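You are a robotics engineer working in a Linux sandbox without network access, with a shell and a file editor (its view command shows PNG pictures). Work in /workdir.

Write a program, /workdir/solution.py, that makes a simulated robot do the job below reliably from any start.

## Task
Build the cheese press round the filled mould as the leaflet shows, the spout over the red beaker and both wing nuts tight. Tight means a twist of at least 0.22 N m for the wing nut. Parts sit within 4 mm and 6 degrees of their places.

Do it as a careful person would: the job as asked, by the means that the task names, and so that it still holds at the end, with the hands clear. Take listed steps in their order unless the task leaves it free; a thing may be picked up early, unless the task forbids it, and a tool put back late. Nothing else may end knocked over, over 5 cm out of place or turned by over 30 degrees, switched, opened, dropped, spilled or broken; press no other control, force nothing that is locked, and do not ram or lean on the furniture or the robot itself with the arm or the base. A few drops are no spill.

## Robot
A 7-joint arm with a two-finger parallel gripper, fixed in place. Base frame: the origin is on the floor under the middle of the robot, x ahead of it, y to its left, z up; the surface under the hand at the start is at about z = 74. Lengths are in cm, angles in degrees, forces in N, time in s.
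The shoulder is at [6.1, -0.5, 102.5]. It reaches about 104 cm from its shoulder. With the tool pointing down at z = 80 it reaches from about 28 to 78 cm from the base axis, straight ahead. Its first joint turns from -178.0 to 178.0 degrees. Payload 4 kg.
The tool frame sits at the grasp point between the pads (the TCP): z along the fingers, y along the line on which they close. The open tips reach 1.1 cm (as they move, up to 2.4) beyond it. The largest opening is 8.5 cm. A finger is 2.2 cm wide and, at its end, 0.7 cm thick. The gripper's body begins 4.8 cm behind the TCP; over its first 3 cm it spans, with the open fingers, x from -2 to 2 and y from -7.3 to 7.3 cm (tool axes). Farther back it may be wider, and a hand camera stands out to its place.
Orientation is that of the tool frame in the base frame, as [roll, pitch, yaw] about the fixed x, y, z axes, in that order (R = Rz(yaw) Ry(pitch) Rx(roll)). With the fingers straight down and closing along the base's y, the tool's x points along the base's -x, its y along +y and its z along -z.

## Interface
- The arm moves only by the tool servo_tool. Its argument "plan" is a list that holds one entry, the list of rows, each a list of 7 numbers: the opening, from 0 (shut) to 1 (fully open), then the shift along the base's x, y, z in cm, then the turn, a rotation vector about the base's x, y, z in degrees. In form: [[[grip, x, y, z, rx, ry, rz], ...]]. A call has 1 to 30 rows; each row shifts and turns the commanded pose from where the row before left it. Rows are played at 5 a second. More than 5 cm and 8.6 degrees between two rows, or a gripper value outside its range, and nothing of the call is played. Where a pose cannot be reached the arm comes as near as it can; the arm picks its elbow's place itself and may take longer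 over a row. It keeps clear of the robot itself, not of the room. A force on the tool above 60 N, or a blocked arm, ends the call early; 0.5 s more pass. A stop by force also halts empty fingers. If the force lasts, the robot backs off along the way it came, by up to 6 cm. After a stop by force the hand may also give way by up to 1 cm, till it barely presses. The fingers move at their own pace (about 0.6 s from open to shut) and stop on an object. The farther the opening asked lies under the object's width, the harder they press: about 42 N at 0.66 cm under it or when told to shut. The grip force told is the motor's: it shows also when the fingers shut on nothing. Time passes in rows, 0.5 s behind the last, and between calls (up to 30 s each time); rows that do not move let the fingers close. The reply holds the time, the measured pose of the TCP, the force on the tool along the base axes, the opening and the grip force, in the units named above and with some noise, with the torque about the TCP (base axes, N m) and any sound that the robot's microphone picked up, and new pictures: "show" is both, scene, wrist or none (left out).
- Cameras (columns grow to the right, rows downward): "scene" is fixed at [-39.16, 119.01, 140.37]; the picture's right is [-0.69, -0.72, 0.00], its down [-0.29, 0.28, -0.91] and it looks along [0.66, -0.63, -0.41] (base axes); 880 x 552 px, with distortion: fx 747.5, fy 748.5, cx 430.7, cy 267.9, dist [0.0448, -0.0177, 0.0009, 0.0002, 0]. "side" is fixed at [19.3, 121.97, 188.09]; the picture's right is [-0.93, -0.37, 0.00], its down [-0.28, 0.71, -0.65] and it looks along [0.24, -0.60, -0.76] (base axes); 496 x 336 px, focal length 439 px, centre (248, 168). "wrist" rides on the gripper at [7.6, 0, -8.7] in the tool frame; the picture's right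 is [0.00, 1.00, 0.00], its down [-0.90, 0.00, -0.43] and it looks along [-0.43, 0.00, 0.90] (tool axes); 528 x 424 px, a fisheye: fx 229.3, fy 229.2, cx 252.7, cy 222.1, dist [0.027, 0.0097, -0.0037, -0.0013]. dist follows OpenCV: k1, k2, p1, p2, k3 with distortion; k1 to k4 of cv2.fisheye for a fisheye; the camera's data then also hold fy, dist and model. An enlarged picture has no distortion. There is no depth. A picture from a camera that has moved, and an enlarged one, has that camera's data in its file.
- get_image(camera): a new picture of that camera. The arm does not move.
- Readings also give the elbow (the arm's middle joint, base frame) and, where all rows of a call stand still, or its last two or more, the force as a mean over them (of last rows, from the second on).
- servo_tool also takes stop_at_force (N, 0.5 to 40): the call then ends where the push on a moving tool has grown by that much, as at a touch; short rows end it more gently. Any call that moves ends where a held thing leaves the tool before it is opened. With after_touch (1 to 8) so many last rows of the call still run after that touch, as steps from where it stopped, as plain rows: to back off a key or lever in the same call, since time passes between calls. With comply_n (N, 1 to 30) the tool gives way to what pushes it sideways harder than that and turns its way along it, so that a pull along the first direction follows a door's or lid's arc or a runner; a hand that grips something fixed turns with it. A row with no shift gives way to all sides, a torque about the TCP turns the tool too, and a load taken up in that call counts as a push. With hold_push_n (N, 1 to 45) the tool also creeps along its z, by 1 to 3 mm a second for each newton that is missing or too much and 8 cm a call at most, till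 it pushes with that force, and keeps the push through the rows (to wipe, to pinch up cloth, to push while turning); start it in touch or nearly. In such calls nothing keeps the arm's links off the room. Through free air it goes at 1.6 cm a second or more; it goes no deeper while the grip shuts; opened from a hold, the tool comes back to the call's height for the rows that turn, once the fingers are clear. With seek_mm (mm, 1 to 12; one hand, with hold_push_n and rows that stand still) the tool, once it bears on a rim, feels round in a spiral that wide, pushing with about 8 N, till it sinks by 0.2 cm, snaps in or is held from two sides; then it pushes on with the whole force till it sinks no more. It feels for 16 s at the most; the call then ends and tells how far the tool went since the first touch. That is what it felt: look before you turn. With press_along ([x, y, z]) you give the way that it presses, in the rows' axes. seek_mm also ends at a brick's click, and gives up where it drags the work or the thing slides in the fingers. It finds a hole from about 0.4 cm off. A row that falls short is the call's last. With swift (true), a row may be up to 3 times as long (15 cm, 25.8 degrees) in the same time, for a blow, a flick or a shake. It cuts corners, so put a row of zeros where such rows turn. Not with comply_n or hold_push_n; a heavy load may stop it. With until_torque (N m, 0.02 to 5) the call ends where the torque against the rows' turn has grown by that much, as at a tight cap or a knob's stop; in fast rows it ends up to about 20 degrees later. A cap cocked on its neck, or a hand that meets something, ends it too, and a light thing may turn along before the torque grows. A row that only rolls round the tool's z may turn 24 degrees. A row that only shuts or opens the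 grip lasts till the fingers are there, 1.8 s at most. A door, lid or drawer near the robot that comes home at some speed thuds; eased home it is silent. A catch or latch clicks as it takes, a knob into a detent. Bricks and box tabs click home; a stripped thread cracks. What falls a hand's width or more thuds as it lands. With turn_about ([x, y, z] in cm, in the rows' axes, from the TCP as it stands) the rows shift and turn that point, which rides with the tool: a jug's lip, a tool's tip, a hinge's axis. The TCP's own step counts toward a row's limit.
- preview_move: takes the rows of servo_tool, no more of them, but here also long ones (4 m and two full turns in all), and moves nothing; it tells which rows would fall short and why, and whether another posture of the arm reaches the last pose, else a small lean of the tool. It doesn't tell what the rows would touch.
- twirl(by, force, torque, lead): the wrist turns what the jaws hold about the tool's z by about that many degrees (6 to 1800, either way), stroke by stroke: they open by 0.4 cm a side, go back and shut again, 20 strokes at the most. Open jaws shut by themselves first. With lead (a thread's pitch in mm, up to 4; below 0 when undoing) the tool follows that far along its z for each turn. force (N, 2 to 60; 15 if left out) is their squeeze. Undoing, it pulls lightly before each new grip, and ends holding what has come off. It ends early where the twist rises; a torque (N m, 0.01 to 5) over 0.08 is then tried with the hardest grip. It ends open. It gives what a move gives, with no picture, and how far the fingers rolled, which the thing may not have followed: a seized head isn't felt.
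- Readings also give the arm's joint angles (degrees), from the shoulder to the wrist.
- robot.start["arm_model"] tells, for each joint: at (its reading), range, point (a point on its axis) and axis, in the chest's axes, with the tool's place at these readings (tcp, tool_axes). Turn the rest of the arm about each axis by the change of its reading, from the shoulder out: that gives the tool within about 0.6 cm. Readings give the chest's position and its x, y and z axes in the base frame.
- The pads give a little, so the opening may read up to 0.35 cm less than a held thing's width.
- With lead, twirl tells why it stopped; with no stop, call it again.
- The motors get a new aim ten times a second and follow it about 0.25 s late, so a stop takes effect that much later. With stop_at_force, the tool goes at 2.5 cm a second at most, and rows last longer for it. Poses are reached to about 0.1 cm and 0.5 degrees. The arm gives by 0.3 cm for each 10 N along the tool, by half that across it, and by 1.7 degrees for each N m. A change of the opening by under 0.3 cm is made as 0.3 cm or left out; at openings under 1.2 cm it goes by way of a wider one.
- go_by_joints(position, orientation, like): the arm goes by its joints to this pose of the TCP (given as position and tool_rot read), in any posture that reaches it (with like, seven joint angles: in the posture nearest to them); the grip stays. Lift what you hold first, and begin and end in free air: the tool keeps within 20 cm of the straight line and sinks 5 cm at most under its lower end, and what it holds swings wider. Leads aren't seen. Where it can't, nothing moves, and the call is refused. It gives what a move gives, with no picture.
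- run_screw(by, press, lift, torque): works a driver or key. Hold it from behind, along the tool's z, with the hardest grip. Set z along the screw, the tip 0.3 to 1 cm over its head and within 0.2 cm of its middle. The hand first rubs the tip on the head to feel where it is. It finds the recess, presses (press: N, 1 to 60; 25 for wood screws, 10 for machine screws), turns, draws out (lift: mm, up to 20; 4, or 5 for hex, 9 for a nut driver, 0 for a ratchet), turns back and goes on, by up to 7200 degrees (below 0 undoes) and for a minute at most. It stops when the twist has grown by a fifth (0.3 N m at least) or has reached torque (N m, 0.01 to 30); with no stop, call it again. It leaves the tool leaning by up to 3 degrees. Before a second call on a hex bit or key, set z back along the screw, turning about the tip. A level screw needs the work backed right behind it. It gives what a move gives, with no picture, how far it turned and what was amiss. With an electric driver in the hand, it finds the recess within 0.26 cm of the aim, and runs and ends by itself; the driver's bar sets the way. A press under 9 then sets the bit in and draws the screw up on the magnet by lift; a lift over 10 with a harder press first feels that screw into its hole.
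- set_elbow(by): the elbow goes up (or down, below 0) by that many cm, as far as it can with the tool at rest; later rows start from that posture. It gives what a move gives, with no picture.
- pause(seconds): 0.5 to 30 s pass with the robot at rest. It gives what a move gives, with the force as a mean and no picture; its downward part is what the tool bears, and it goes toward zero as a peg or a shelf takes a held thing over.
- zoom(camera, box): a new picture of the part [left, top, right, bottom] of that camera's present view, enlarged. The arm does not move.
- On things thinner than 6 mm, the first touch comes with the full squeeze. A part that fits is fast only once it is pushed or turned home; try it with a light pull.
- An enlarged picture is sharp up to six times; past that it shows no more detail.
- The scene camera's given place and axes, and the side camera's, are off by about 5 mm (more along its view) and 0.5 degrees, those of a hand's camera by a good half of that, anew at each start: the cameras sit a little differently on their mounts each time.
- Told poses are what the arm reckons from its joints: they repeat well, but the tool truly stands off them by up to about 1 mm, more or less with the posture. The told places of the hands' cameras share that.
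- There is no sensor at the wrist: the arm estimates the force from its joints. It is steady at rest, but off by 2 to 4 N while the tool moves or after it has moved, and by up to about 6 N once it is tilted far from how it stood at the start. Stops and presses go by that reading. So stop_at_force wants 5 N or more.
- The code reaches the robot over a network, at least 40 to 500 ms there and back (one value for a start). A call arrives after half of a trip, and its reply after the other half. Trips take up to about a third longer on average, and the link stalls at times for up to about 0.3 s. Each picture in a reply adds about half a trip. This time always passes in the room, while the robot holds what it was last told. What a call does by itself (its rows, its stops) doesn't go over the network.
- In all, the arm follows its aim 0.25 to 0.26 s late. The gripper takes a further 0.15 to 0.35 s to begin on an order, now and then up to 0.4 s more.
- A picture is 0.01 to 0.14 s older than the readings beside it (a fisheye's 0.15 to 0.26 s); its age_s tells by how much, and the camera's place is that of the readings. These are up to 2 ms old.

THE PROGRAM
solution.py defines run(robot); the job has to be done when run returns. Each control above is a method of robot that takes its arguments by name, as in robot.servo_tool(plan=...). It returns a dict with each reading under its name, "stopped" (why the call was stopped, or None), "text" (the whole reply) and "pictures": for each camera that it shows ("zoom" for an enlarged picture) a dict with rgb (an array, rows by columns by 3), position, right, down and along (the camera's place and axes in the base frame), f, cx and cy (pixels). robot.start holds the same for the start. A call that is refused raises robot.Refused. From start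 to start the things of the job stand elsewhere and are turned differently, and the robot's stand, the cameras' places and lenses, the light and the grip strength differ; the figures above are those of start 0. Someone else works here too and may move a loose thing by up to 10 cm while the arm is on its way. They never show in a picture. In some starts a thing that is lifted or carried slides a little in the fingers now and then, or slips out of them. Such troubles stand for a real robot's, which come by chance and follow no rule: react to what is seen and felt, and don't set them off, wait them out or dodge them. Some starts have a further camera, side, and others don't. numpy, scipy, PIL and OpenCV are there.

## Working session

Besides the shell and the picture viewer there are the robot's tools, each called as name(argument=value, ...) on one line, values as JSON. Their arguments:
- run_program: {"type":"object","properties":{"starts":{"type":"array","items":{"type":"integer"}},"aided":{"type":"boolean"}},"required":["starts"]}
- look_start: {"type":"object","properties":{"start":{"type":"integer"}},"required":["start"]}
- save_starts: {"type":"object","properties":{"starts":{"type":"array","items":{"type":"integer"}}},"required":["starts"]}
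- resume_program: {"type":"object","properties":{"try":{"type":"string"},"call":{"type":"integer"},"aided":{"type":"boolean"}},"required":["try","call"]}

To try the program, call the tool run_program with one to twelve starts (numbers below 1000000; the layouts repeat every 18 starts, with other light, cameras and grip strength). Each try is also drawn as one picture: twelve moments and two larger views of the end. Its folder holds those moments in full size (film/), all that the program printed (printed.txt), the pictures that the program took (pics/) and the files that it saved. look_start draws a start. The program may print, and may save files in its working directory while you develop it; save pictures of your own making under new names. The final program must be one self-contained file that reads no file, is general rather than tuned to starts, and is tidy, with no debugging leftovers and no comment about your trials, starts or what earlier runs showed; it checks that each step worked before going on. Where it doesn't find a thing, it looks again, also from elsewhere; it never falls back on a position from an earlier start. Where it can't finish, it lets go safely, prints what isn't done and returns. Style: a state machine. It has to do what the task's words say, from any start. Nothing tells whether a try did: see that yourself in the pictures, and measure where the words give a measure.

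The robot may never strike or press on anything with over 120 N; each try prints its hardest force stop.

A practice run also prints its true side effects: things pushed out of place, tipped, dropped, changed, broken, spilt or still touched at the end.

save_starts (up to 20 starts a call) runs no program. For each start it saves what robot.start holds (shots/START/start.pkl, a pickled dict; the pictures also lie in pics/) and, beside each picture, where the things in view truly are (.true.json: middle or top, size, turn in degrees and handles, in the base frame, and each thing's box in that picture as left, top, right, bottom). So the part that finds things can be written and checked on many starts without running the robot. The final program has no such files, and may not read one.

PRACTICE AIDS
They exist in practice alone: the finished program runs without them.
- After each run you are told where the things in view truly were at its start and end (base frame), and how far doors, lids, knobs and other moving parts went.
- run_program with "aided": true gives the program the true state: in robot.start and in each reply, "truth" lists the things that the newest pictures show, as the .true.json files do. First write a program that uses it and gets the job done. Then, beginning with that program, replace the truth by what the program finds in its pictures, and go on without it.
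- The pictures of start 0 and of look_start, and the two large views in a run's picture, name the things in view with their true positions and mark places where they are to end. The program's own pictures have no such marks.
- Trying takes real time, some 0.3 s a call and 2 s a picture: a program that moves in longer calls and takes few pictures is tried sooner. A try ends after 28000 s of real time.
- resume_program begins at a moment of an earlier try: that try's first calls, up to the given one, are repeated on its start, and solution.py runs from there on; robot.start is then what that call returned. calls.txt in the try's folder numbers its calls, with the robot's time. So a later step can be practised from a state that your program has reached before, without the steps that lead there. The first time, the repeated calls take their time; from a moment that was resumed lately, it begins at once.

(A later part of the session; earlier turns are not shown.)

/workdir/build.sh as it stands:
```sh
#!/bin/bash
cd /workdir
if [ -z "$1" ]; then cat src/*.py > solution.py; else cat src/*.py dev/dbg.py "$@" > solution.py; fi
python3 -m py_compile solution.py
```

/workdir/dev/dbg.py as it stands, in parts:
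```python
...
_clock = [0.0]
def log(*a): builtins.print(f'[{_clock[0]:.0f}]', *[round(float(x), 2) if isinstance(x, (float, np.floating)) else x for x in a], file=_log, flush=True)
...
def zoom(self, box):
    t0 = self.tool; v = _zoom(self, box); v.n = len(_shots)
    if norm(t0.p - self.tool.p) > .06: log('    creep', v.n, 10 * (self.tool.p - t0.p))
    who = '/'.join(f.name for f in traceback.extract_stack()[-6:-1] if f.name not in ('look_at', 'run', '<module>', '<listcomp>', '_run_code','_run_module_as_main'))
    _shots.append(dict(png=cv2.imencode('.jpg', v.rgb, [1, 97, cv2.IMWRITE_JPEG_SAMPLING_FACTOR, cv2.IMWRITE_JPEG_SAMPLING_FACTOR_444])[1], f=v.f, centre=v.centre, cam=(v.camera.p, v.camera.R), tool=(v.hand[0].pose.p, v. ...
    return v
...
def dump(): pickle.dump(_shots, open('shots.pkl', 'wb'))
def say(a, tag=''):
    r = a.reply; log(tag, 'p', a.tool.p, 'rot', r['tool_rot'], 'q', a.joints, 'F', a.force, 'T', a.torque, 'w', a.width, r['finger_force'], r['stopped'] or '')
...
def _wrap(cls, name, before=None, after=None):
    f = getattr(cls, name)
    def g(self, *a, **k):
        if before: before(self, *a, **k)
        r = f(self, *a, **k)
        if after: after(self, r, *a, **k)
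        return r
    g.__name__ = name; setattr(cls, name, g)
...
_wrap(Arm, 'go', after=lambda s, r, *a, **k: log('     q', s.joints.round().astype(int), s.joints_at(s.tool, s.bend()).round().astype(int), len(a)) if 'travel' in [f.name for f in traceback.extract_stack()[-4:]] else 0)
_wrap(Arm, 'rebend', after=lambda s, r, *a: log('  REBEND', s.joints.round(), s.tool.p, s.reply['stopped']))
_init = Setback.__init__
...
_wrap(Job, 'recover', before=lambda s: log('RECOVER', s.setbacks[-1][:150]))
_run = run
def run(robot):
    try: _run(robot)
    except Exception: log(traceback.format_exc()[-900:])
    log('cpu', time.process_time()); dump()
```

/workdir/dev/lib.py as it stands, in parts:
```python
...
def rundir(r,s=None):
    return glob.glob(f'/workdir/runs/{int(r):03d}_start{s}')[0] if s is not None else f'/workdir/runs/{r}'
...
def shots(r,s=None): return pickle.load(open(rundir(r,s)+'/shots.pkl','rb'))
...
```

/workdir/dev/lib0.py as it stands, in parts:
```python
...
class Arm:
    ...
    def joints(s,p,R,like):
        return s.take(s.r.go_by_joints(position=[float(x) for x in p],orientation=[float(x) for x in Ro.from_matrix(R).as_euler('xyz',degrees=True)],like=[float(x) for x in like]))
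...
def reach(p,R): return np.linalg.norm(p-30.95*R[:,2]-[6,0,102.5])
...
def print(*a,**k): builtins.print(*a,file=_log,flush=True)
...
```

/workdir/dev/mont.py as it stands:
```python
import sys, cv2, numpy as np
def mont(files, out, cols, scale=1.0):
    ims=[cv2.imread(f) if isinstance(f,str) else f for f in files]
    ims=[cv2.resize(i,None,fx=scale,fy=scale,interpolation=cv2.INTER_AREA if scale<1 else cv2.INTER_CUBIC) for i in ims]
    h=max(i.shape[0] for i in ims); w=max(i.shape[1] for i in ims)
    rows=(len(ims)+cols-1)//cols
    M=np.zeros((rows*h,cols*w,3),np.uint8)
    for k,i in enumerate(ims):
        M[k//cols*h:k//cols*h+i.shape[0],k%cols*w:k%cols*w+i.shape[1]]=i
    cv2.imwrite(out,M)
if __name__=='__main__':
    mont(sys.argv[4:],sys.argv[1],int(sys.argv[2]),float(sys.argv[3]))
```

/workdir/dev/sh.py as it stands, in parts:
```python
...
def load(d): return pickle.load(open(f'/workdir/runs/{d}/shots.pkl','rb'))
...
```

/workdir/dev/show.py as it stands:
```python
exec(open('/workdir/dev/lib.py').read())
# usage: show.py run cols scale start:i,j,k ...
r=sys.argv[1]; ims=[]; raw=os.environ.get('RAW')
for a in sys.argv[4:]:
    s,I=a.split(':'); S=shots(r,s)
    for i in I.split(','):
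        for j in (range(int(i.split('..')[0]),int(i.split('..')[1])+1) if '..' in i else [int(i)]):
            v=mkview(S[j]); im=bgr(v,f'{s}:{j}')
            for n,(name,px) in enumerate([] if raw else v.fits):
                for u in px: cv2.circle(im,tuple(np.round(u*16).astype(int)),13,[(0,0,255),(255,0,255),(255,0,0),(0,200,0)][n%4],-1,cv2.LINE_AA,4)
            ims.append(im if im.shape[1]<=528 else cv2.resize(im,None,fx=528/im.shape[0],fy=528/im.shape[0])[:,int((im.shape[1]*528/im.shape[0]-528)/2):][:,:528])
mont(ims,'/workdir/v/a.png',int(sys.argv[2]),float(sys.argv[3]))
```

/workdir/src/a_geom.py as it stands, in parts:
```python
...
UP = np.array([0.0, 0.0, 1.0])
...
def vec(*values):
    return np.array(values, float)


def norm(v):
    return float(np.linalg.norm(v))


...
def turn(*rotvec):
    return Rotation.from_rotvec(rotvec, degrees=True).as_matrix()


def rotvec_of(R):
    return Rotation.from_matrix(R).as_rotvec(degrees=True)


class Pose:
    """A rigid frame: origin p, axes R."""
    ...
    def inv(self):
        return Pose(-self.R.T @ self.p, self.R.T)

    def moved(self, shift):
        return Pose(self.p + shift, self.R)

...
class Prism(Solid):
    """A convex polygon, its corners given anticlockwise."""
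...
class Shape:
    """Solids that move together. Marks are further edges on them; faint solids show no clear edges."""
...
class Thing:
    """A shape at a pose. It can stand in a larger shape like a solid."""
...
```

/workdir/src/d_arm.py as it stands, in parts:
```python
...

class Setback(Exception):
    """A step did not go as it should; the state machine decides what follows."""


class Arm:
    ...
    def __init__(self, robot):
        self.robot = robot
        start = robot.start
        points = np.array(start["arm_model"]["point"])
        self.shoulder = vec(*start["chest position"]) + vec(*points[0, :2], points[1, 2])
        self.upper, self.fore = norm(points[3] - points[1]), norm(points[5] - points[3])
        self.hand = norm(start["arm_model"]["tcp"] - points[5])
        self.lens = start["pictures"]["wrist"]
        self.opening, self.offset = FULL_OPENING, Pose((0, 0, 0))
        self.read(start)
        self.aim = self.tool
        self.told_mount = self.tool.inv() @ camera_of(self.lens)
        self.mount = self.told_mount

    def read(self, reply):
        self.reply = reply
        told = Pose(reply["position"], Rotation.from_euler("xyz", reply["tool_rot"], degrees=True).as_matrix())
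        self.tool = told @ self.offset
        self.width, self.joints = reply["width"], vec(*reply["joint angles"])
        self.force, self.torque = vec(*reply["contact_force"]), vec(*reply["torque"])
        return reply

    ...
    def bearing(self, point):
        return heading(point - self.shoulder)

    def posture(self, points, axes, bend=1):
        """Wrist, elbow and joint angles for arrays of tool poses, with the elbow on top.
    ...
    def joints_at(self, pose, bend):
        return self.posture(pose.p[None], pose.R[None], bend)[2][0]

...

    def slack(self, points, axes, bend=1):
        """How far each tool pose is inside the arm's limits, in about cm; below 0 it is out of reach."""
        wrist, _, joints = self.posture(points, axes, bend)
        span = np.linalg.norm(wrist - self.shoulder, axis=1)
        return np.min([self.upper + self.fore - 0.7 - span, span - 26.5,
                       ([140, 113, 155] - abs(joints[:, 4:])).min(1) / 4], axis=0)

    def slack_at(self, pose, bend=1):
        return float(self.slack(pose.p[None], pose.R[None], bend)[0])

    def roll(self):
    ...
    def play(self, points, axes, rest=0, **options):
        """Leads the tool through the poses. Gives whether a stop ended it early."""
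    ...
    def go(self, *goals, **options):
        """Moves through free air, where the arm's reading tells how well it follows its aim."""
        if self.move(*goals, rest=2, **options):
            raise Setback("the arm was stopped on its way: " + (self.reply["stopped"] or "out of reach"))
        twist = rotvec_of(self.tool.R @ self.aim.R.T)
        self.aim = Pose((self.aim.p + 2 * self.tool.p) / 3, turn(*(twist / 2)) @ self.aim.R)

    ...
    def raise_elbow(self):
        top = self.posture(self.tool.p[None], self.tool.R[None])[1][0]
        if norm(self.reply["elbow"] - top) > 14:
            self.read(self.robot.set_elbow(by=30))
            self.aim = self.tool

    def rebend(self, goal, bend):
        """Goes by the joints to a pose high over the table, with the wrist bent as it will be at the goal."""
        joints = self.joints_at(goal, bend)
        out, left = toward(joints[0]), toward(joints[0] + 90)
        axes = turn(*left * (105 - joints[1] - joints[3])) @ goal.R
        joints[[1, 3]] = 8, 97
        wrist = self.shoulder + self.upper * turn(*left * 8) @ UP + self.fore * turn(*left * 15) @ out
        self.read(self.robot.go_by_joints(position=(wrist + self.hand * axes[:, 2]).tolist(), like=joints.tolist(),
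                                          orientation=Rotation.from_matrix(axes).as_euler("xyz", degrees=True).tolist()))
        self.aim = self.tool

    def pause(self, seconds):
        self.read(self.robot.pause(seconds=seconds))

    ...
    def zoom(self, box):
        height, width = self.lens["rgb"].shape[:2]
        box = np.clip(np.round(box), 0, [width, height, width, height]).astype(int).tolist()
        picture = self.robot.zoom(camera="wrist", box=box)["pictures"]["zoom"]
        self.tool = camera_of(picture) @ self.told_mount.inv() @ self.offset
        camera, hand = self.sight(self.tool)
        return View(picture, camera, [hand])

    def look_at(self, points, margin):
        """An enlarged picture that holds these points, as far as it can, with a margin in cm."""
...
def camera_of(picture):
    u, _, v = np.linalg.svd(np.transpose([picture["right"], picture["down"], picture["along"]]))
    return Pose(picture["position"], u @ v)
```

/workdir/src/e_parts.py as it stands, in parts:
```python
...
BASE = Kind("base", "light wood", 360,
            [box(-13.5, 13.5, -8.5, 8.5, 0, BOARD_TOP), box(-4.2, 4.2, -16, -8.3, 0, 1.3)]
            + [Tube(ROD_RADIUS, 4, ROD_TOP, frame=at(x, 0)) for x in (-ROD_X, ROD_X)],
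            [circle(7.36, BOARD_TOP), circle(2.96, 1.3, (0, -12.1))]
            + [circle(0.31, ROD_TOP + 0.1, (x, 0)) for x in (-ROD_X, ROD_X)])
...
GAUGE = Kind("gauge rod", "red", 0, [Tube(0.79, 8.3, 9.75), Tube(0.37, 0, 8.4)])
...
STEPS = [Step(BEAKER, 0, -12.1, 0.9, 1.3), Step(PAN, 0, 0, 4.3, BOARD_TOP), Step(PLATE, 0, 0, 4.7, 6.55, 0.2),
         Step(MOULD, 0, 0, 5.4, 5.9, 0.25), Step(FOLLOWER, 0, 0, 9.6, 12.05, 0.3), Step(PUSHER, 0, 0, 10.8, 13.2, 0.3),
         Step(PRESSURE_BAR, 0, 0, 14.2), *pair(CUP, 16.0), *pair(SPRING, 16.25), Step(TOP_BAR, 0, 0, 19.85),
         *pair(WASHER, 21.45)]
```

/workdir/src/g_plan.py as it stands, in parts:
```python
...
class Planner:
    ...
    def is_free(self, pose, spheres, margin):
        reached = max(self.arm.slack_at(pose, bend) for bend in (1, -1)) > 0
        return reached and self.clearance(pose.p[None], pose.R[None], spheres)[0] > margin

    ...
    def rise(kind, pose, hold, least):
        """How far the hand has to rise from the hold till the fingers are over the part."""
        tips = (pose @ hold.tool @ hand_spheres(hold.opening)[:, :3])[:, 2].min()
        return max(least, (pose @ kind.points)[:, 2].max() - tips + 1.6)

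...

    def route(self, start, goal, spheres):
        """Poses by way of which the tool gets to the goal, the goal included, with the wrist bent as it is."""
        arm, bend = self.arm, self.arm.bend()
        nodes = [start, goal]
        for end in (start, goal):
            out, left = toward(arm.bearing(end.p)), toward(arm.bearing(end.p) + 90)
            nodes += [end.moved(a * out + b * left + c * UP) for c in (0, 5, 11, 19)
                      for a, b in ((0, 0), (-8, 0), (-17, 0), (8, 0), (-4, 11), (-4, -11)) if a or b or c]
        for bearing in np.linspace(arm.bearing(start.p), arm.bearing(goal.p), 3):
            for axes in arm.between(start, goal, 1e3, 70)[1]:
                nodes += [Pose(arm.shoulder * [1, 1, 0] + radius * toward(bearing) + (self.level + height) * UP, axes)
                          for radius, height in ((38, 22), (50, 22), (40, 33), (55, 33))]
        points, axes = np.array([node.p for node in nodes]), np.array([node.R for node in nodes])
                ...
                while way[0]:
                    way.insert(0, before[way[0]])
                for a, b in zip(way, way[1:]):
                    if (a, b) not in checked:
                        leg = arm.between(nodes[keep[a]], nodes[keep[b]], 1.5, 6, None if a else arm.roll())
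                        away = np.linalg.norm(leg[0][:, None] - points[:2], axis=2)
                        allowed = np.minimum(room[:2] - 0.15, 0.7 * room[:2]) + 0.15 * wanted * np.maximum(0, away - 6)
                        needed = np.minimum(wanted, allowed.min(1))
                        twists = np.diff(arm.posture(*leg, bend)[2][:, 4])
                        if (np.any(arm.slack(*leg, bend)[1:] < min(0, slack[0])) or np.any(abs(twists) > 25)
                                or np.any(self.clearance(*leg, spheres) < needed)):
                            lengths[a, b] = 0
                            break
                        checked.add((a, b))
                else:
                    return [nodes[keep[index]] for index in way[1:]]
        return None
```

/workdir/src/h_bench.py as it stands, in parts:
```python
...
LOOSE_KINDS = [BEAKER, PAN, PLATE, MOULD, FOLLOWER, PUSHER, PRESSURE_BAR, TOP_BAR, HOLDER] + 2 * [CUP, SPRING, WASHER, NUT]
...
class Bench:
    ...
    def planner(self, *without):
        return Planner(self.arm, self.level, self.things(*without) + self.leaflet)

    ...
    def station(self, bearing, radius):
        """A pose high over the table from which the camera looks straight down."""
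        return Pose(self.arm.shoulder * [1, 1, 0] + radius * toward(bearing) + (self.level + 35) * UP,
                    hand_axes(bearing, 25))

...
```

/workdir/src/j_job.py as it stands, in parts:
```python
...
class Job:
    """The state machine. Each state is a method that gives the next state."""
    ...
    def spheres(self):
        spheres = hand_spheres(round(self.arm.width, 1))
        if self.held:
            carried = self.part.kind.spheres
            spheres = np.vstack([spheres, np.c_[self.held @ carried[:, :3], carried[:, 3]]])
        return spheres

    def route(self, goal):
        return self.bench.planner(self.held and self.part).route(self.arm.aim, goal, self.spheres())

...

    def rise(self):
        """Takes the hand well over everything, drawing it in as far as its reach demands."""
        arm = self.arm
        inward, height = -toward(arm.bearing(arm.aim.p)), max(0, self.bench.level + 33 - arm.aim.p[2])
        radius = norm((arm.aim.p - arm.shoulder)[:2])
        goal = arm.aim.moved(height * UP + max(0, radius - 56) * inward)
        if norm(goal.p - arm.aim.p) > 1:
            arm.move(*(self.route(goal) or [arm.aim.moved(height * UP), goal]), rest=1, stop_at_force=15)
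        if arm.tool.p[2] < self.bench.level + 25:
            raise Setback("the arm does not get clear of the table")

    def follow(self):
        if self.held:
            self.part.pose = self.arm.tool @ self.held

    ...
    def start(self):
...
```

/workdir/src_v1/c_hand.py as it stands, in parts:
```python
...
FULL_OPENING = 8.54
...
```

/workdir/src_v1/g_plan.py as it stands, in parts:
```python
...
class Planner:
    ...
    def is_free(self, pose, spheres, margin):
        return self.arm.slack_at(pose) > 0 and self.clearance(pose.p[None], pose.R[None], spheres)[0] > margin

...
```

```bash
cd /workdir; cat > dev/t8.py <<'E'
exec(open('/workdir/dev/lib.py').read())
import re
for s in (2,4,13,0):
    S=shots(12,s); A=[];Y=[];N=[]
    for l in open(rundir(12,s)+'/log.txt',errors='ignore'):
        m=re.search(r'creep (\d+) \[(.*)\]',l)
        if m:
            n=int(m[1]); R=S[n]['tool'][1]; A.append(np.c_[np.eye(3),R]); Y.append([float(x) for x in m[2].split()]); N.append(n)
    A=np.vstack(A); Y=np.array(Y)
    x=np.linalg.lstsq(A,Y.ravel(),rcond=None)[0]; r=(Y.ravel()-A@x).reshape(-1,3)
    print(s,len(Y),'base',x[:3],'tool',x[3:],'rms',r.std(0))
    if s==2:
        for n,a,y in zip(N,r,Y): print(n,S[n]['who'][-30:],S[n]['tool'][0].round(0),y,a)
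E
python3 dev/t8.py | cut -c1-130 | (head -36; tail -3)
```

```text
2 70 base [-0.68 -0.41 -0.66] tool [-0.8   0.4  -0.53] rms [0.16 0.2  0.2 ]
0 start/calibrate_camera [ 51.  10. 109.] [-1.34 -1.01 -0.52] [ 0.19 -0.01 -0.  ]
2 survey/scan [ 51.   9. 109.] [-1.35 -1.03 -0.51] [ 0.18 -0.03  0.01]
20 survey/scan [ 48. -19. 109.] [-1.38 -0.28 -0.62] [ 0.33  0.09 -0.1 ]
25 survey/scan [ 37.  34. 109.] [-0.72 -1.56 -0.7 ] [ 0.3  -0.17 -0.18]
32 calibrate/close_up [ 58.  13. 105.] [-1.56 -1.21 -0.66] [-0.06 -0.18  0.19]
33 calibrate/close_up [ 58.  13. 105.] [-1.96 -0.17 -0.43] [-0.37 -0.25  0.18]
34 calibrate/close_up [ 58.  13. 105.] [-0.78  0.66 -0.18] [0.04 0.12 0.1 ]
35 calibrate/close_up [ 58.  13. 105.] [-1.34 -0.92 -0.08] [0.02 0.07 0.06]
36 calibrate/close_up [ 58.  13. 105.] [-0.41 -1.25 -0.63] [ 0.07  0.18 -0.02]
37 calibrate/close_up [ 58.  13. 105.] [ 0.25 -0.59 -0.38] [ 0.04  0.18 -0.1 ]
38 g/approach/close_up [67. 67. 81.] [-1.08 -1.61 -0.95] [-0.02 -0.24 -0.15]
39 grasp/g/measure_held/close_up [67. 67. 81.] [-1.24 -1.71 -0.85] [-0.18 -0.34 -0.04]
40 carry/g/measure_held/close_up [60. 31. 80.] [-1.44  0.25 -1.13] [-0.04 -0.07 -0.31]
43 release/close_up [67. 29. 81.] [-1.29  0.56 -0.94] [ 0.11  0.24 -0.13]
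44 g/approach/close_up [67. 52. 81.] [-0.55 -1.14 -0.8 ] [ 0.06  0.3  -0.27]
45 grasp/g/measure_held/close_up [67. 52. 81.] [-0.89 -1.76 -0.73] [-0.29 -0.32 -0.19]
46 carry/g/measure_held/close_up [71. 23. 83.] [-1.66  0.11 -0.38] [0.02 0.25 0.17]
49 release/close_up [72. 22. 84.] [-1.56 -0.12 -0.56] [ 0.11  0.01 -0.01]
50 g/approach/close_up [45. 59. 82.] [ 0.32 -0.71 -1.  ] [ 0.07  0.08 -0.06]
51 grasp/g/measure_held/close_up [45. 59. 82.] [ 0.3  -0.91 -0.85] [ 0.05 -0.13  0.08]
52 carry/g/measure_held/close_up [64.  9. 86.] [-0.24 -0.94 -0.79] [-0.06  0.34  0.14]
55 release/close_up [63. 14. 86.] [-0.19 -1.17 -0.94] [-0.01  0.11 -0.01]
56 g/approach/close_up [46. 46. 85.] [-1.04 -1.06  0.07] [-0.08  0.22  0.23]
57 grasp/g/measure_held/close_up [46. 46. 85.] [-1.3  -1.21 -0.33] [-0.35  0.07 -0.17]
58 carry/g/measure_held/close_up [64. 13. 91.] [-1.52 -1.13 -0.13] [-0.22 -0.05  0.04]
61 release/close_up [67. 20. 90.] [-1.3  -0.82 -0.21] [-0.    0.26 -0.05]
62 g/approach/close_up [ 87. -12.  82.] [-1.8  -0.88 -0.45] [-0.1  -0.32  0.09]
63 grasp/g/measure_held/close_up [ 87. -12.  82.] [-1.93 -0.84 -0.33] [-0.24 -0.24  0.21]
64 carry/g/measure_held/close_up [67. 10. 91.] [-1.13 -1.24 -0.08] [0.08 0.06 0.46]
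67 release/close_up [68. 15. 91.] [-1.24 -1.14 -0.86] [-0.03  0.16 -0.33]
68 g/approach/close_up [48.  7. 81.] [ 0.04 -1.17  0.16] [0.32 0.12 0.44]
69 grasp/g/measure_held/close_up [48.  7. 81.] [-0.53 -1.27 -0.15] [-0.27  0.01  0.13]
70 carry/g/measure_held/close_up [64. 15. 92.] [-1.57 -0.99  0.02] [-0.07 -0.08  0.29]
73 release/close_up [68. 16. 92.] [-1.52 -0.9  -0.43] [-0.01  0.01 -0.15]
74 g/approach/close_up [59.  0. 81.] [-1.65 -0.86 -0.32] [-0.09 -0.05 -0.04]
4 19 base [-0.81  0.06 -0.68] tool [-0.7   0.27 -0.7 ] rms [0.08 0.12 0.18]
13 28 base [-0.03 -0.85 -0.4 ] tool [ 0.08  0.85 -0.31] rms [0.18 0.19 0.24]
0 11 base [-0.76  0.59 -0.48] tool [-0.41 -0.36 -0.49] rms [0.12 0.21 0.21]
```

```bash
cd /workdir; for r in 011 012; do echo $r; grep -a "fit measure_base" runs/${r}_start2/log.txt | cut -c1-110; done; grep -a -A3 "insert\|feel short" runs/012_start2/log.txt | grep -a "feel" | tail -12
```

```text
011
[68]   fit measure_base base #41 sup 0.90 [69.01 15.83 73.94] yaw -173.04 lean 0.0
[102]   fit measure_base base #47 sup 0.95 [68.98 15.78 73.95] yaw -173.08 lean 0.0
[140]   fit measure_base base #53 sup 0.88 [68.97 15.8  73.95] yaw -173.25 lean 0.0
[175]   fit measure_base base #59 sup 0.99 [68.96 15.82 73.94] yaw -173.17 lean 0.0
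[204]   fit measure_base base #65 sup 0.88 [68.98 15.79 73.93] yaw -173.13 lean 0.0
[237]   fit measure_base base #71 sup 0.90 [68.97 15.8  73.93] yaw -173.12 lean 0.0
[268]   fit measure_base base #77 sup 0.91 [68.96 15.81 73.93] yaw -173.21 lean 0.0
[308]   fit measure_base base #83 sup 0.86 [68.97 15.73 73.92] yaw -173.24 lean 0.0
[348]   fit measure_base base #89 sup 0.86 [69.03 15.79 73.93] yaw -173.07 lean 0.0
[393]   fit measure_base base #95 sup 0.74 [68.98 15.73 73.92] yaw -173.12 lean 0.0
[430]   fit measure_base base #101 sup 0.90 [68.96 15.82 73.94] yaw -173.12 lean 0.0
012
[75]   fit measure_base base #41 sup 0.94 [68.97 15.76 73.96] yaw -173.19 lean 0.0
[108]   fit measure_base base #47 sup 0.94 [68.95 15.82 73.98] yaw -173.19 lean 0.0
[146]   fit measure_base base #53 sup 0.93 [68.97 15.78 73.96] yaw -173.29 lean 0.0
[183]   fit measure_base base #59 sup 0.99 [68.99 15.79 73.97] yaw -173.21 lean 0.0
[216]   fit measure_base base #65 sup 0.88 [68.95 15.8  73.97] yaw -173.23 lean 0.0
[251]   fit measure_base base #71 sup 0.99 [68.97 15.78 73.98] yaw -173.24 lean 0.0
[282]   fit measure_base base #77 sup 0.91 [68.97 15.79 73.95] yaw -173.26 lean 0.0
[322]   fit measure_base base #83 sup 0.86 [68.97 15.76 73.96] yaw -173.17 lean 0.0
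[365]   fit measure_base base #89 sup 0.93 [68.94 15.78 73.97] yaw -173.31 lean 0.0
[437]   fit measure_base base #117 sup 0.79 [68.96 15.77 73.96] yaw -173.23 lean 0.0
[479]   fit measure_base base #123 sup 0.86 [68.95 15.77 73.97] yaw -173.32 lean 0.0
[518]   fit measure_base base #129 sup 0.89 [68.96 15.79 73.96] yaw -173.25 lean 0.0
[553]   fit measure_base base #135 sup 0.72 [68.98 15.77 73.95] yaw -173.24 lean 0.0
[590]   fit measure_base base #141 sup 0.91 [68.94 15.79 73.97] yaw -173.31 lean 0.0
[470]   feel short 0.0 off mm [-0.26  0.73 -0.08] F [-2.3  1.2  2.1]
[488]   feel short 0.0 off mm [ 0.06 -0.72 -0.31] F [-1.7  2.2  0.5]
[493]   feel short 0.0 off mm [-0.14 -0.32 -0.81] F [-1.   0.9  1.6]
[509]   feel short 0.0 off mm [-0.24  0.27 -0.38] F [-1.2  0.6  1.9]
[524]   feel short 0.0 off mm [ 0.37  0.03 -0.72] F [-1.6  1.3  1. ]
[527]   feel short 0.0 off mm [0.67 0.03 0.28] F [-1.5  1.8  2.3]
[543]   feel short 0.0 off mm [-0.25  0.07 -0.55] F [-3.   0.8  0.9]
[563]   feel short 0.0 off mm [0.21 0.06 0.44] F [-1.4  0.8  0.1]
[564]   feel short 0.0 off mm [0.11 0.26 0.64] F [1.4 3.  1.8]
[580]   feel short 0.0 off mm [-0.71 -0.    0.2 ] F [-1.   0.2  0.7]
[599]   feel short 0.0 off mm [0.43 0.17 0.57] F [2.7 2.  0.5]
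[601]   feel short 0.0 off mm [0.43 0.37 1.17] F [2.3 3.1 1.9]
```

```bash
cd /workdir; cat > dev/t8.py <<'E'
exec(open('/workdir/dev/lib.py').read())
M=[]
for f in sorted(glob.glob('shots/*/start.pkl')):
    st=pickle.load(open(f,'rb')); p=st['pictures']['wrist']
    told=Pose(st["position"], Rotation.from_euler("xyz", st["tool_rot"], degrees=True).as_matrix())
    m=told.inv()@camera_of(p); M.append(np.r_[m.p,rotvec_of(m.R@turn(0,0,-90)),p['f'],p['cx'],p['cy']])
M=np.array(M); print(len(M)); np.set_printoptions(precision=3); print(M.mean(0)); print(M.std(0)); print(np.ptp(M,axis=0))
E
python3 dev/t8.py; cat dev/e4.py; python3 dev/show.py 12 4 0.8 2:100,110,143 
```

```text
18
[  7.635  -0.013  -8.586   0.004 -25.497   0.024 229.3   252.7   222.1  ]
[0.073 0.065 0.052 0.057 0.063 0.069 0.    0.    0.   ]
[0.23  0.22  0.24  0.217 0.202 0.227 0.    0.    0.   ]
# learn heights: push deeper, shift later steps
def insert(self):
    arm, step = self.arm, self.steps[0]
    goal = self.seat().moved(self.shift) @ self.held.inv()
    above = goal.moved((step.depth + 1.2) * UP)
    self.travel(above)
    arm.settle(goal.moved((step.depth + 0.35) * UP))
    if not arm.feel(goal.moved(max(step.depth - 0.7, 0.3) * UP), 5, 0.1):
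        arm.feel(goal.moved(-1.5 * UP), 6, 0.25, enough=2.7)
    self.follow()
    dz = self.part.pose.p[2] - self.seat().p[2]
    log('  HEIGHT', step.kind.name, step.place[2] + dz, 'dz', dz)
    if dz < (1.5 if step.kind in (SPRING,TOP_BAR,WASHER) else .3):
        if 0:
            for s in self.steps:
                if s.kind is not SPRING or step.kind is not CUP: s.place[2] += dz; s.depth -= dz
        return self.release
    arm.move(above, step=0.5)
    self.n = getattr(self, 'n', 0) + 1
    log('  BLOCKED')
    if self.n > 5: raise Setback('blocked')
    return self.carry
Job.insert = insert
```

View /workdir/v/a.png

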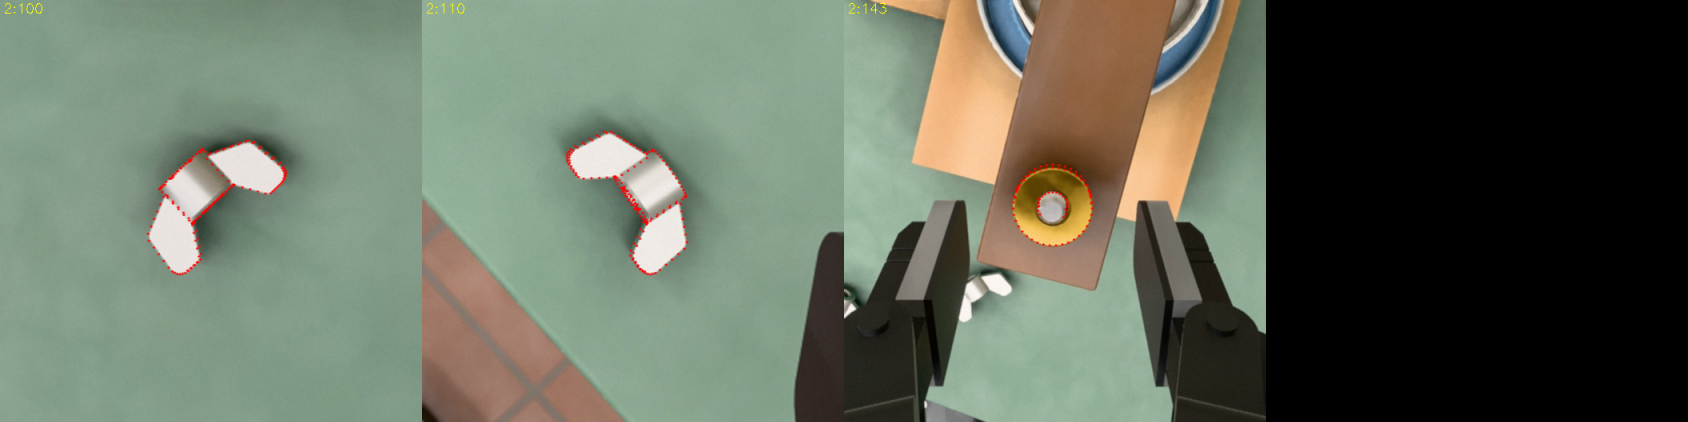

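```bash
cd /workdir; grep -a -v creep runs/012_start13/log.txt | grep -a -A16 "== draining" | cut -c1-170 | head -40; grep -a -A8 "== draining" runs/011_start13/log.txt | cut -c1-170 | head -12
```

```text
[139] == draining plate cost 3.9 tilt -22 az -71->88 [5.66 0.   4.25]
[147]      q [  64   70   35   36  -55   72 -110] [  55   69    0   34  -20   65 -120] 2
[147]   fit approach draining plate #58 sup 0.80 [44.2  62.77 74.02] yaw 108.21 lean 0.0
[154]   feel short 0.0 off mm [ 0.14 -0.02 -1.  ] F [-1.7 -0.4  2. ]
[156] SETBACK the fingers missed the draining plate
[156] RECOVER the fingers missed the draining plate
[167]      q [ 58   3  50 102  -5  52   5] [ 12   3   0 100   0  51   0] 1
[167]   found pressure bar [58.12 -3.74 74.01] yaw 1 lean 0 #60
[167]   found spring [ 64.24 -23.7   74.01] yaw 1 lean 0 #61
[167]   found gauge holder [ 54.19 -21.18  74.01] yaw 87 lean 0 #62
[167]   found spring cup [39.11  4.36 74.01] yaw 0 lean 0 #63
[167]   found wing nut [34.77 -2.99 74.89] yaw 46 lean 90 #64
[167]   found pusher [42.02 16.02 74.01] yaw 1 lean 0 #66
[167]   found mould [43.34 45.23 74.01] yaw 0 lean 0 #67
[167]   found follower [ 73.71 -32.36  74.01] yaw 1 lean 0 #69
[167]   found spring cup [77.41 -5.1  74.01] yaw 0 lean 0 #70
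[178]      q [ 38   4  68 102  -7  52   8] [-25   3   0 100   0  51   0] 1
--
[198] == draining plate cost 8.1 tilt 50 az 18->-2 [6.1  0.97 4.11]
[212]      q [  69   66   -2   59   69   43 -100] [  70   66    0   59   67   42 -100] 2
[212]   fit approach draining plate #94 sup 0.80 [53.29 61.98 74.02] yaw 107.55 lean 0.0
[219]   feel short 0.0 off mm [ 0.65 -0.3   0.05] F [-1.9  0.7 -0.4]
[220]   grip -0.5 0.48 41.4
[222]   fit measure_held draining plate #95 sup 0.79 [53.33 61.84 77.94] yaw 107.52 lean 0.5
[222]   fit measure_held draining plate #95 sup 0.79 [53.33 61.84 77.94] yaw 107.53 lean 0.5
[222]     held d [-0.02 -0.   -0.04] [0.12 0.22 0.08]
[239] RECOVER it found no way there; nothing moved
[241] RECOVER it found no way there; nothing moved
[243] RECOVER it found no way there; nothing moved
[245] RECOVER it found no way there; nothing moved
[247] RECOVER it found no way there; nothing moved
[250] RECOVER it found no way there; nothing moved
[252] cpu 24.68
[130] == draining plate cost 3.9 tilt -22 az -71->88 [5.66 0.   4.25]
[138]      q [  65   71   43   36  -62   74 -108] [  55   68    0   34  -20   65 -120] 2
[138]   fit approach draining plate #58 sup 0.74 [44.24 62.84 74.04] yaw 108.28 lean 0.0
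[144]   feel short 0.0 off mm [-0.42 -0.1  -0.31] F [-1.3 -0.9  1. ]
[145]   grip 1.4 2.39 40.2
[147]   fit measure_held draining plate #59 sup 0.85 [44.19 62.78 77.97] yaw 108.27 lean 0.6
[147]   fit measure_held draining plate #59 sup 0.87 [44.19 62.79 77.97] yaw 108.47 lean 0.7
[147]     held d [-0.07 -0.1   0.13] [-0.35 -0.05  0.07]
[155]      q [36 53 34 69 -6 70 78] [20 50  0 68 21 72 59] 4
```

```bash
cd /workdir; python3 - <<'E'
import re
p='src/d_arm.py'; s=open(p).read()
s=s.replace('''class Setback(Exception):''','''TOLD_MOUNT = Pose((7.635, 0, -8.67), turn(0, -25.5, 0) @ turn(0, 0, 90))


class Setback(Exception):''')
s=s.replace('''        self.opening, self.offset = FULL_OPENING, Pose((0, 0, 0))
        self.read(start)
        self.aim = self.tool
        self.told_mount = self.tool.inv() @ camera_of(self.lens)
        self.mount = self.told_mount
''','''        self.opening, self.mount = FULL_OPENING, TOLD_MOUNT
        self.offset, self.bias = Pose((0, 0, 0)), np.zeros(3)
        self.read(start)
        self.aim = self.tool
''')
s=s.replace('''        self.tool = told @ self.offset
''','''        self.tool = told.moved(self.bias) @ self.offset
''')
s=s.replace('''        self.tool = camera_of(picture) @ self.told_mount.inv() @ self.offset
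''','''        told = camera_of(picture) @ TOLD_MOUNT.inv()
        drift = told.p - self.reply["position"] - self.bias
        self.bias, self.aim, self.tool = self.bias + drift, self.aim.moved(drift), told @ self.offset
''')
open(p,'w').write(s)
E
cat > dev/e5.py <<'E'
def _run(robot):
    j=Job(robot); a=j.arm; b=j.bench
    a.go(Pose((*a.tool.p[:2], max(a.tool.p[2], b.level + 33)), a.tool.R))
    def gbj(pose,like,tag):
        t=_clock[0]
        try:
            a.read(robot.go_by_joints(position=pose.p.tolist(),orientation=Rotation.from_matrix(pose.R).as_euler('xyz',degrees=True).tolist(),like=list(map(float,like)))); a.aim=a.tool
            log(tag,'OK',a.joints.round(),'like',np.round(like),f'{_clock[0]-t:.1f}s',a.reply['stopped'])
        except robot.Refused as e: log(tag,'REFUSED',str(e)[:200],np.round(like))
    def fk(q):
        m=robot.start['arm_model']; P=Pose(m['tcp'],np.transpose(m['tool_axes']))
        for i in range(6,-1,-1):
            R=turn(*np.array(m['axis'][i])*(q[i]-m['at'][i])); c=np.array(m['point'][i]); P=Pose(c-R@c,R)@P
        return P.moved(vec(*robot.start['chest position']))
    log(robot.start['arm_model']); log(fk(a.joints).p,a.tool.p,rotvec_of(fk(a.joints).R@a.tool.R.T))
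    a.go(b.station(12,46)); v=a.look_at(a.tool@vec(0,0,30),5); log('bias',a.bias); say(a)
    for j6 in (15,30,50):
        q=vec(12,5,0,100,40,j6,-30); a.go(fk(q)); say(a,f'cart {j6}')
        q=a.joints.copy(); f=q+[0,0,0,0,-180,-2*q[5],180]
        gbj(a.tool,f,f'flip {j6}'); gbj(a.tool,q,f'back {j6}')
        v=a.look_at(a.tool@vec(0,0,30),5); log('bias',a.bias)
    st=b.station(12,46)
    for f in (vec(12,5,0,100,-140,-30,150),vec(40,20,0,90,-150,-50,165),vec(-20,10,30,100,140,-70,-100)):
        gbj(fk(f*[1,1,1,1,1,.2,1]),f*[1,1,1,1,1,.2,1],'toflip1'); a.go(fk(f)); say(a,'flipped')
        gbj(st,a.joints_at(st,1),'station'); say(a)
        if a.joints[5]<0:
            q0=a.joints.copy(); q1=a.joints_at(st,1)
            P=[fk(q0+(q1-q0)*t) for t in np.linspace(0,1,50)]
            log('stopped',a.play(np.array([p.p for p in P]),np.array([p.R for p in P]),rest=2)); say(a,'own')
    r=robot.preview_move(plan=[[[1,30,0,-20,0,0,0],[1,30,0,0,0,0,0]]]); log({k:v for k,v in r.items() if k!='pictures'})
E
./build.sh dev/e5.py
```

```text
(no output)
```

run_program(starts=[0])

```text
start 0: the program ran to its end; ended at 142 s after 25 calls; force stops 0; side effects: none; picture: runs/013_start0/film.png
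truly, at the start (base frame, cm): cheese press base middle [60.7, 25.0, 85.6], turned -90.0 degrees; whey beaker middle [69.4, 65.6, 75.8], turned 132.0 degrees; whey pan middle [66.9, 49.0, 75.1], turned -101.0 degrees; draining plate middle [48.8, 71.6, 76.1], turned 101.0 degrees; filled cheese mould middle [47.0, 49.7, 77.3], turned -81.0 degrees; cheese follower middle [76.9, -19.0, 75.8], turned 71.0 degrees; pusher block middle [44.0, 37.8, 75.7], turned -153.0 degrees; pressure bar middle [70.8, 5.7, 74.9], turned 3.0 degrees; top bar middle [62.7, -0.7, 74.8], turned 0.0 degrees; gauge rod middle [64.2, -10.9, 79.4], turned -57.0 degrees; spring cup middle [52.1, -27.1, 74.6], turned 26.0 degrees; press spring middle [78.3, -1.4, 75.8], turned 45.0 degrees; thick washer middle [48.6, 6.5, 74.4], turned 59.0 degrees; spring cup middle [42.0, 0.5, 74.6], turned 151.0 degrees; press spring middle [54.2, -12.3, 75.8], turned 55.0 degrees; thick washer middle [41.7, 15.7, 74.4], turned 171.0 degrees
truly, at the end (base frame, cm): cheese press base middle [60.7, 25.0, 85.6], turned -90.0 degrees; whey beaker middle [69.4, 65.6, 75.8], turned 132.0 degrees; whey pan middle [66.9, 49.0, 75.1], turned -101.0 degrees; draining plate middle [48.8, 71.6, 76.1], turned 101.0 degrees; filled cheese mould middle [47.0, 49.7, 77.3], turned -81.0 degrees; cheese follower middle [76.9, -19.0, 75.8], turned 71.0 degrees; pusher block middle [44.0, 37.8, 75.7], turned -153.0 degrees; pressure bar middle [70.8, 5.7, 74.9], turned 3.0 degrees; top bar middle [62.7, -0.7, 74.8], turned 0.0 degrees; gauge rod middle [64.2, -10.9, 79.4], turned -57.0 degrees; spring cup middle [52.1, -27.1, 74.6], turned 26.0 degrees; press spring middle [78.3, -1.4, 75.8], turned 45.0 degrees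; thick washer middle [48.6, 6.5, 74.4], turned 59.0 degrees; spring cup middle [42.0, 0.5, 74.6], turned 151.0 degrees; press spring middle [54.2, -12.3, 75.8], turned 55.0 degrees; thick washer middle [41.7, 15.7, 74.4], turned 171.0 degrees
```

```bash
cd /workdir; cut -c1-700 runs/013_start0/log.txt | sed 's/ F \[.*//' 
```

```text
[1] {'at': [7.73, 13.14, 25.35, 90.18, -5.72, 77.87, -161.74], 'range': [[-175.0, 175.0], [-126.0, 126.0], [-175.0, 175.0], [2.0, 145.0], [-175.0, 175.0], [-117.0, 117.0], [-175.0, 175.0]], 'point': [[6.0, 0.0, -12.84], [6.07, -0.53, 0.0], [10.9, -0.52, 20.49], [15.82, 0.73, 40.91], [35.37, -5.04, 36.5], [45.22, -8.27, 34.29], [45.25, -8.26, 17.55]], 'axis': [[0.0, 0.0, 1.0], [-0.1345, 0.9909, 0.0], [-0.2253, -0.0306, -0.9738], [0.2916, 0.9516, -0.0973], [-0.9289, 0.306, 0.2086], [0.3128, 0.9498, 0.0001], [-0.0015, 0.0004, 1.0]], 'slides': [False, False, False, False, False, False, False], 'tcp': [45.27, -8.26, 3.34], 'tool_axes': [[-1.0, -0.0005, -0.0015], [-0.0005, 1.0, -0.0004], [0.0015, 
[1] [ 45.23  -8.24 107.  ] [ 45.25  -8.24 107.  ] [-0.05  0.07  0.  ]
[7]     creep 0 [-0.65  0.43 -0.44]
[7] bias [-0.07  0.04 -0.04]
[7]  p [ 50.94   9.58 108.94] rot [180.0, -25.1, 12.0] q [  6.7   3.3  -5.4 100.5   0.4  51.1  -0.1]
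[10] cart 15 p [ 66.97   7.88 122.49] rot [154.2, -60.4, 30.3] q [ 12.6   5.1   0.6  99.8  39.3  15.2 -29.3]
[20] flip 15 OK [   8.    5.   -4.  100. -138.  -16.  148.] like [  13.    5.    1.  100. -141.  -15.  151.] 10.0s None
[30] back 15 OK [ 15.   5.   3. 100.  38.  16. -28.] like [ 13.   5.   1. 100.  39.  15. -29.] 10.0s None
[30] bias [-0.06  0.05 -0.05]
[32] cart 30 p [ 63.69   2.22 117.75] rot [154.7, -48.9, 20.4] q [ 15.7   5.1   4.1 100.1  39.3  29.6 -29.6]
[43] flip 30 OK [  10.    5.   -3.  100. -138.  -30.  148.] like [  16.    5.    4.  100. -141.  -30.  150.] 10.4s None
[53] back 30 OK [ 19.   5.   8. 100.  39.  30. -30.] like [ 16.   5.   4. 100.  39.  30. -30.] 10.2s None
[53] bias [-0.08  0.06 -0.06]
[56] cart 50 p [ 56.6   -4.69 113.58] rot [151.4, -33.7, 10.3] q [ 19.6   4.7   8.3 100.4  39.2  49.2 -29.4]
[66] flip 50 OK [  17.    5.    5.  100. -140.  -49.  150.] like [  20.    5.    8.  100. -141.  -49.  151.] 10.4s None
[78] back 50 OK [ 22.   5.  11. 101.  39.  49. -29.] like [ 20.   5.   8. 100.  39.  49. -29.] 12.1s None
[78] bias [-0.1   0.05 -0.02]
[88] toflip1 OK [   6.    5.   -6.  100. -132.   -6.  143.] like [  12.    5.    0.  100. -140.   -6.  150.] 10.3s None
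[90] flipped p [ 63.64   2.2  117.91] rot [154.6, -48.8, 20.4] q [   3.2    5.5   -9.9   99.4 -137.8  -31.2  148. ]
[99] station OK [ 15.   3.   4. 101.  -1.  51.   1.] like [ 12.   3.   0. 100.   0.  51.  -0.] 8.5s None
[99]  p [ 50.84   9.63 108.96] rot [180.0, -24.9, 12.2] q [ 15.    3.1   3.5 100.6  -0.6  51.4   1. ]
[108] toflip1 OK [  37.   20.   -4.   90. -140.  -11.  156.] like [  40.   20.    0.   90. -150.  -10.  165.] 8.9s None
[110] flipped p [ 56.07  26.72 105.23] rot [155.5, -21.7, 45.3] q [  29.9   20.9  -14.1   89.3 -143.7  -52.9  160.5]
[122] station OK [ 18.   3.   7. 101.  -1.  51.   1.] like [ 12.   3.   0. 100.   0.  51.  -0.] 11.7s None
[122]  p [ 50.87   9.56 109.01] rot [180.0, -25.0, 12.0] q [ 18.3   3.    7.  100.7  -0.8  51.3   0.9]
[130] toflip1 OK [-17.  10.  34. 100. 136. -15. -96.] like [ -20.   10.   30.  100.  140.  -14. -100.] 7.9s None
[133] flipped p [ 46.43 -17.6  107.71] rot [-171.6, -31.8, 14.4] q [-17.2  10.2  33.5 100.1 139.3 -70.3 -99.4]
[141] station OK [ 18.   3.   6. 101.  -1.  51.   1.] like [ 12.   3.   0. 100.   0.  51.  -0.] 8.2s None
[141]  p [ 50.88   9.64 108.98] rot [-179.9, -25.1, 11.8] q [ 17.9   3.    6.5 100.7  -0.7  51.2   0.6]
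[141] {'stopped': None, 'text': 'would fall short: row 2 (row 2: joint 4 at its end (1 is at the shoulder); short by 20.2 cm and 0.0 degrees; no clear posture reaches the last pose from here)', 'would fall short': 'row 2 (row 2: joint 4 at its end (1 is at the shoulder); short by 20.2 cm and 0.0 degrees; no clear posture reaches the last pose from here)'}
[141] cpu 0.55
```

```bash
cd /workdir; python3 - <<'E'
p='src/d_arm.py'; s=open(p).read()
a=s.index("    def rebend("); b=s.index("    def pause(")
s=s[:a]+'''    def unwind(self, goal):
        """Goes by the joints to a pose high over the table, with the wrist bent the usual way."""
        told = goal @ self.offset.inv()
        self.read(self.robot.go_by_joints(position=told.p.tolist(), like=self.joints_at(goal, 1).tolist(),
                                          orientation=Rotation.from_matrix(told.R).as_euler("xyz", degrees=True).tolist()))
        self.aim = self.tool

'''+s[b:]
s=s.replace('''    def slack(self, points, axes, bend=1):
        """How far each tool pose is inside the arm's limits, in about cm; below 0 it is out of reach."""
        wrist, _, joints = self.posture(points, axes, bend)
        span = np.linalg.norm(wrist - self.shoulder, axis=1)
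        return np.min([self.upper + self.fore - 0.7 - span, span - 26.5,
                       ([140, 113, 155] - abs(joints[:, 4:])).min(1) / 4], axis=0)

    def slack_at(self, pose, bend=1):
        return float(self.slack(pose.p[None], pose.R[None], bend)[0])
''','''    def slack(self, points, axes, bend=None):
        """How far each tool pose is inside the arm's limits, in about cm; below 0 it is out of reach.

        With no bend given, the wrist may be bent either way."""
        if not bend:
            return np.maximum(self.slack(points, axes, 1), self.slack(points, axes, -1))
        wrist, _, joints = self.posture(points, axes, bend)
        span = np.linalg.norm(wrist - self.shoulder, axis=1)
        return np.min([self.upper + self.fore - 0.7 - span, span - 26.5,
                       ([140, 113, 155] - abs(joints[:, 4:])).min(1) / 4], axis=0)

    def slack_at(self, pose, bend=None):
        return float(self.slack(pose.p[None], pose.R[None], bend)[0])
''')
open(p,'w').write(s)

p='src/g_plan.py'; s=open(p).read()
s=s.replace('''        reached = max(self.arm.slack_at(pose, bend) for bend in (1, -1)) > 0
        return reached and self.clearance''','''        return self.arm.slack_at(pose) > 0 and self.clearance''')
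s=s.replace('''    def route(self, start, goal, spheres):
        """Poses by way of which the tool gets to the goal, the goal included, with the wrist bent as it is."""
        arm, bend = self.arm, self.arm.bend()
        nodes = [start, goal]
''','''    def route(self, start, goal, spheres, bend):
        """Poses by way of which the tool gets to the goal, the goal included.

        If a bend is given, the wrist keeps it all the way."""
        arm, nodes = self.arm, [start, goal]
        if arm.slack_at(goal, bend) < min(-0.5, arm.slack_at(start, bend)):
            return None
''')
s=s.replace('''                        twists = np.diff(arm.posture(*leg, bend)[2][:, 4])
                        if (np.any(arm.slack(*leg, bend)[1:] < min(0, slack[0])) or np.any(abs(twists) > 25)
''','''                        twists = np.diff(arm.posture(*leg, bend)[2][:, 4]) if bend else 0
                        if (np.any(arm.slack(*leg, bend) < min(0, *slack[:2]) - 0.01) or np.any(abs(twists) > 25)
''')
open(p,'w').write(s)

p='src/j_job.py'; s=open(p).read()
a=s.index("    def route(self, goal)"); b=s.index("    def rise(self)")
s=s[:a]+'''    def route(self, goal, bend=None):
        return self.bench.planner(self.held and self.part).route(self.arm.aim, goal, self.spheres(), bend)

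    def travel(self, goal):
        """Takes the hand to the goal by a free way. A wrist that is wound up is unwound first."""
        arm = self.arm
        wound = max(abs(arm.joints[[4, 6]])) > 168 or (arm.bend() < 0 < arm.slack_at(goal, 1))
        if wound and not self.held and norm(goal.p - arm.aim.p) > 6:
            self.rise()
            arm.unwind(self.bench.station(arm.bearing(arm.aim.p), 46))
        way = self.route(goal, arm.bend()) or self.route(goal)
        if not way:
            raise Setback("found no free way for the arm")
        arm.go(*way)
        arm.raise_elbow()
        self.follow()

'''+s[b:]
open(p,'w').write(s)

p='dev/dbg.py'; s=open(p).read()
s=s.replace("_wrap(Arm, 'rebend'","_wrap(Arm, 'unwind'")
s=s.replace("    if norm(t0.p - self.tool.p) > .06: log('    creep', v.n, 10 * (self.tool.p - t0.p))\n","")
s=s.replace("_run = run\n",'''_wrap(Job, 'route', after=lambda s, r, g, b=None: log('     loose route', r and len(r)) if not b else 0)
_KINDS = {k.name: k for k in LOOSE_KINDS + [BASE, GAUGE]}
_states = []
def _pp(p): return (p.p.tolist(), p.R.tolist())
def _up(p): return Pose(p[0], np.array(p[1]))
def snapshot(j, tag=''):
    a, b = j.arm, j.bench; st = a.robot.start
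    _states.append(dict(tag=tag, t=_clock[0], start=getattr(j, '_start', None) or {k: (v if k != 'pictures' else {'wrist': {n: (np.asarray(x).tolist() if n != 'rgb' else None) for n, x in v['wrist'].items()}}) for k, v in st.items() if k not in ('text', 'truth')},
        reply={k: v for k, v in a.reply.items() if k not in ('pictures', 'truth')}, mount=_pp(a.mount), offset=_pp(a.offset), bias=a.bias.tolist(), opening=a.opening, aim=_pp(a.aim), level=b.level, press=_pp(b.press.pose),
        parts=[(t.kind.name, _pp(t.pose)) for t in b.press.kind.solids], loose=[(t.kind.name, _pp(t.pose)) for t in b.loose], missing=[k.name for k in b.missing],
        leaflet=[t.kind.solids[0].corners.tolist() for t in b.leaflet], top=np.packbits(b.top).tobytes(), done=len(STEPS) - len(j.steps), extra=getattr(j, 'extra', lambda: None)()))
    pickle.dump(_states, open('states.pkl', 'wb'))
def restore(robot, S):
    st = dict(S['start']); st['pictures'] = {'wrist': dict(st['pictures']['wrist'], rgb=np.zeros((424, 528, 3), np.uint8))}
    class Proxy:
        start = st
        def __getattr__(self, n): return getattr(robot, n)
    j = Job(Proxy()); a, b = j.arm, j.bench; j._start = S['start']
    a.mount, a.offset, a.bias, a.opening = _up(S['mount']), _up(S['offset']), np.array(S['bias']), S['opening']
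    a.read(S['reply']); a.aim = _up(S['aim']); b.level = S['level']
    b.press = Thing(Shape([Thing(_KINDS[n], _up(p)) for n, p in S['parts']]), _up(S['press']))
    b.loose = [Thing(_KINDS[n], _up(p)) for n, p in S['loose']]; b.missing = [_KINDS[n] for n in S['missing']]
    b.leaflet = [Thing(Shape([Prism(c, 0, 30)]), Pose(b.level * UP)) for c in S['leaflet']]
    b.top = np.unpackbits(np.frombuffer(S['top'], np.uint8))[:b.bare.size].reshape(b.bare.shape)
    j.steps = j.steps[S['done']:]; j.calibrated = True
    return j
_wrap(Job, 'choose', before=lambda s: snapshot(s, s.steps[0].kind.name if s.steps else 'end'))
_run = run
''')
open(p,'w').write(s)
E
cat > dev/resume.py <<'E'
# usage: resume.py RUN START [INDEX] ; writes dev/res.py (defines SNAP and a _run that goes on with choose)
import pickle,sys,glob,zlib,base64
d=glob.glob(f'/workdir/runs/{int(sys.argv[1]):03d}_start{sys.argv[2]}*')[0]; S=pickle.load(open(d+'/states.pkl','rb'))
if len(sys.argv)<4:
    print([(i,s['tag'],round(s['t'])) for i,s in enumerate(S)]); sys.exit()
s=S[int(sys.argv[3])]
calls=[l.split() for l in open(d+'/calls.txt') if l.split() and l.split()[0].isdigit()]
n=[int(c[0]) for c in calls if float(c[1])<=s['t']+.06 and c[3]!='zoom'][-1]
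print(d,s['tag'],s['t'],'call',n,calls[n-1:n+1])
open('/workdir/dev/res.py','w').write(f'''import zlib, base64
SNAP = pickle.loads(zlib.decompress(base64.b64decode({base64.b64encode(zlib.compress(pickle.dumps(s)))!r})))
def _run(robot):
    j = restore(robot, SNAP); j.start = j.choose; j.run()
''')
E
cat > dev/e6.py <<'E'
_choose = Job.choose
def choose(self):
    p = self.arm.robot.start['position']
    if norm(vec(*p) - (33.23, 33.94, 100.46)) < .5 or norm(vec(*p) - (41.13, -11.53, 109.38)) < .5: return _choose(self)
    snapshot(self, 'survey')
Job.choose = choose
E
./build.sh dev/e6.py
```

```text
(no output)
```

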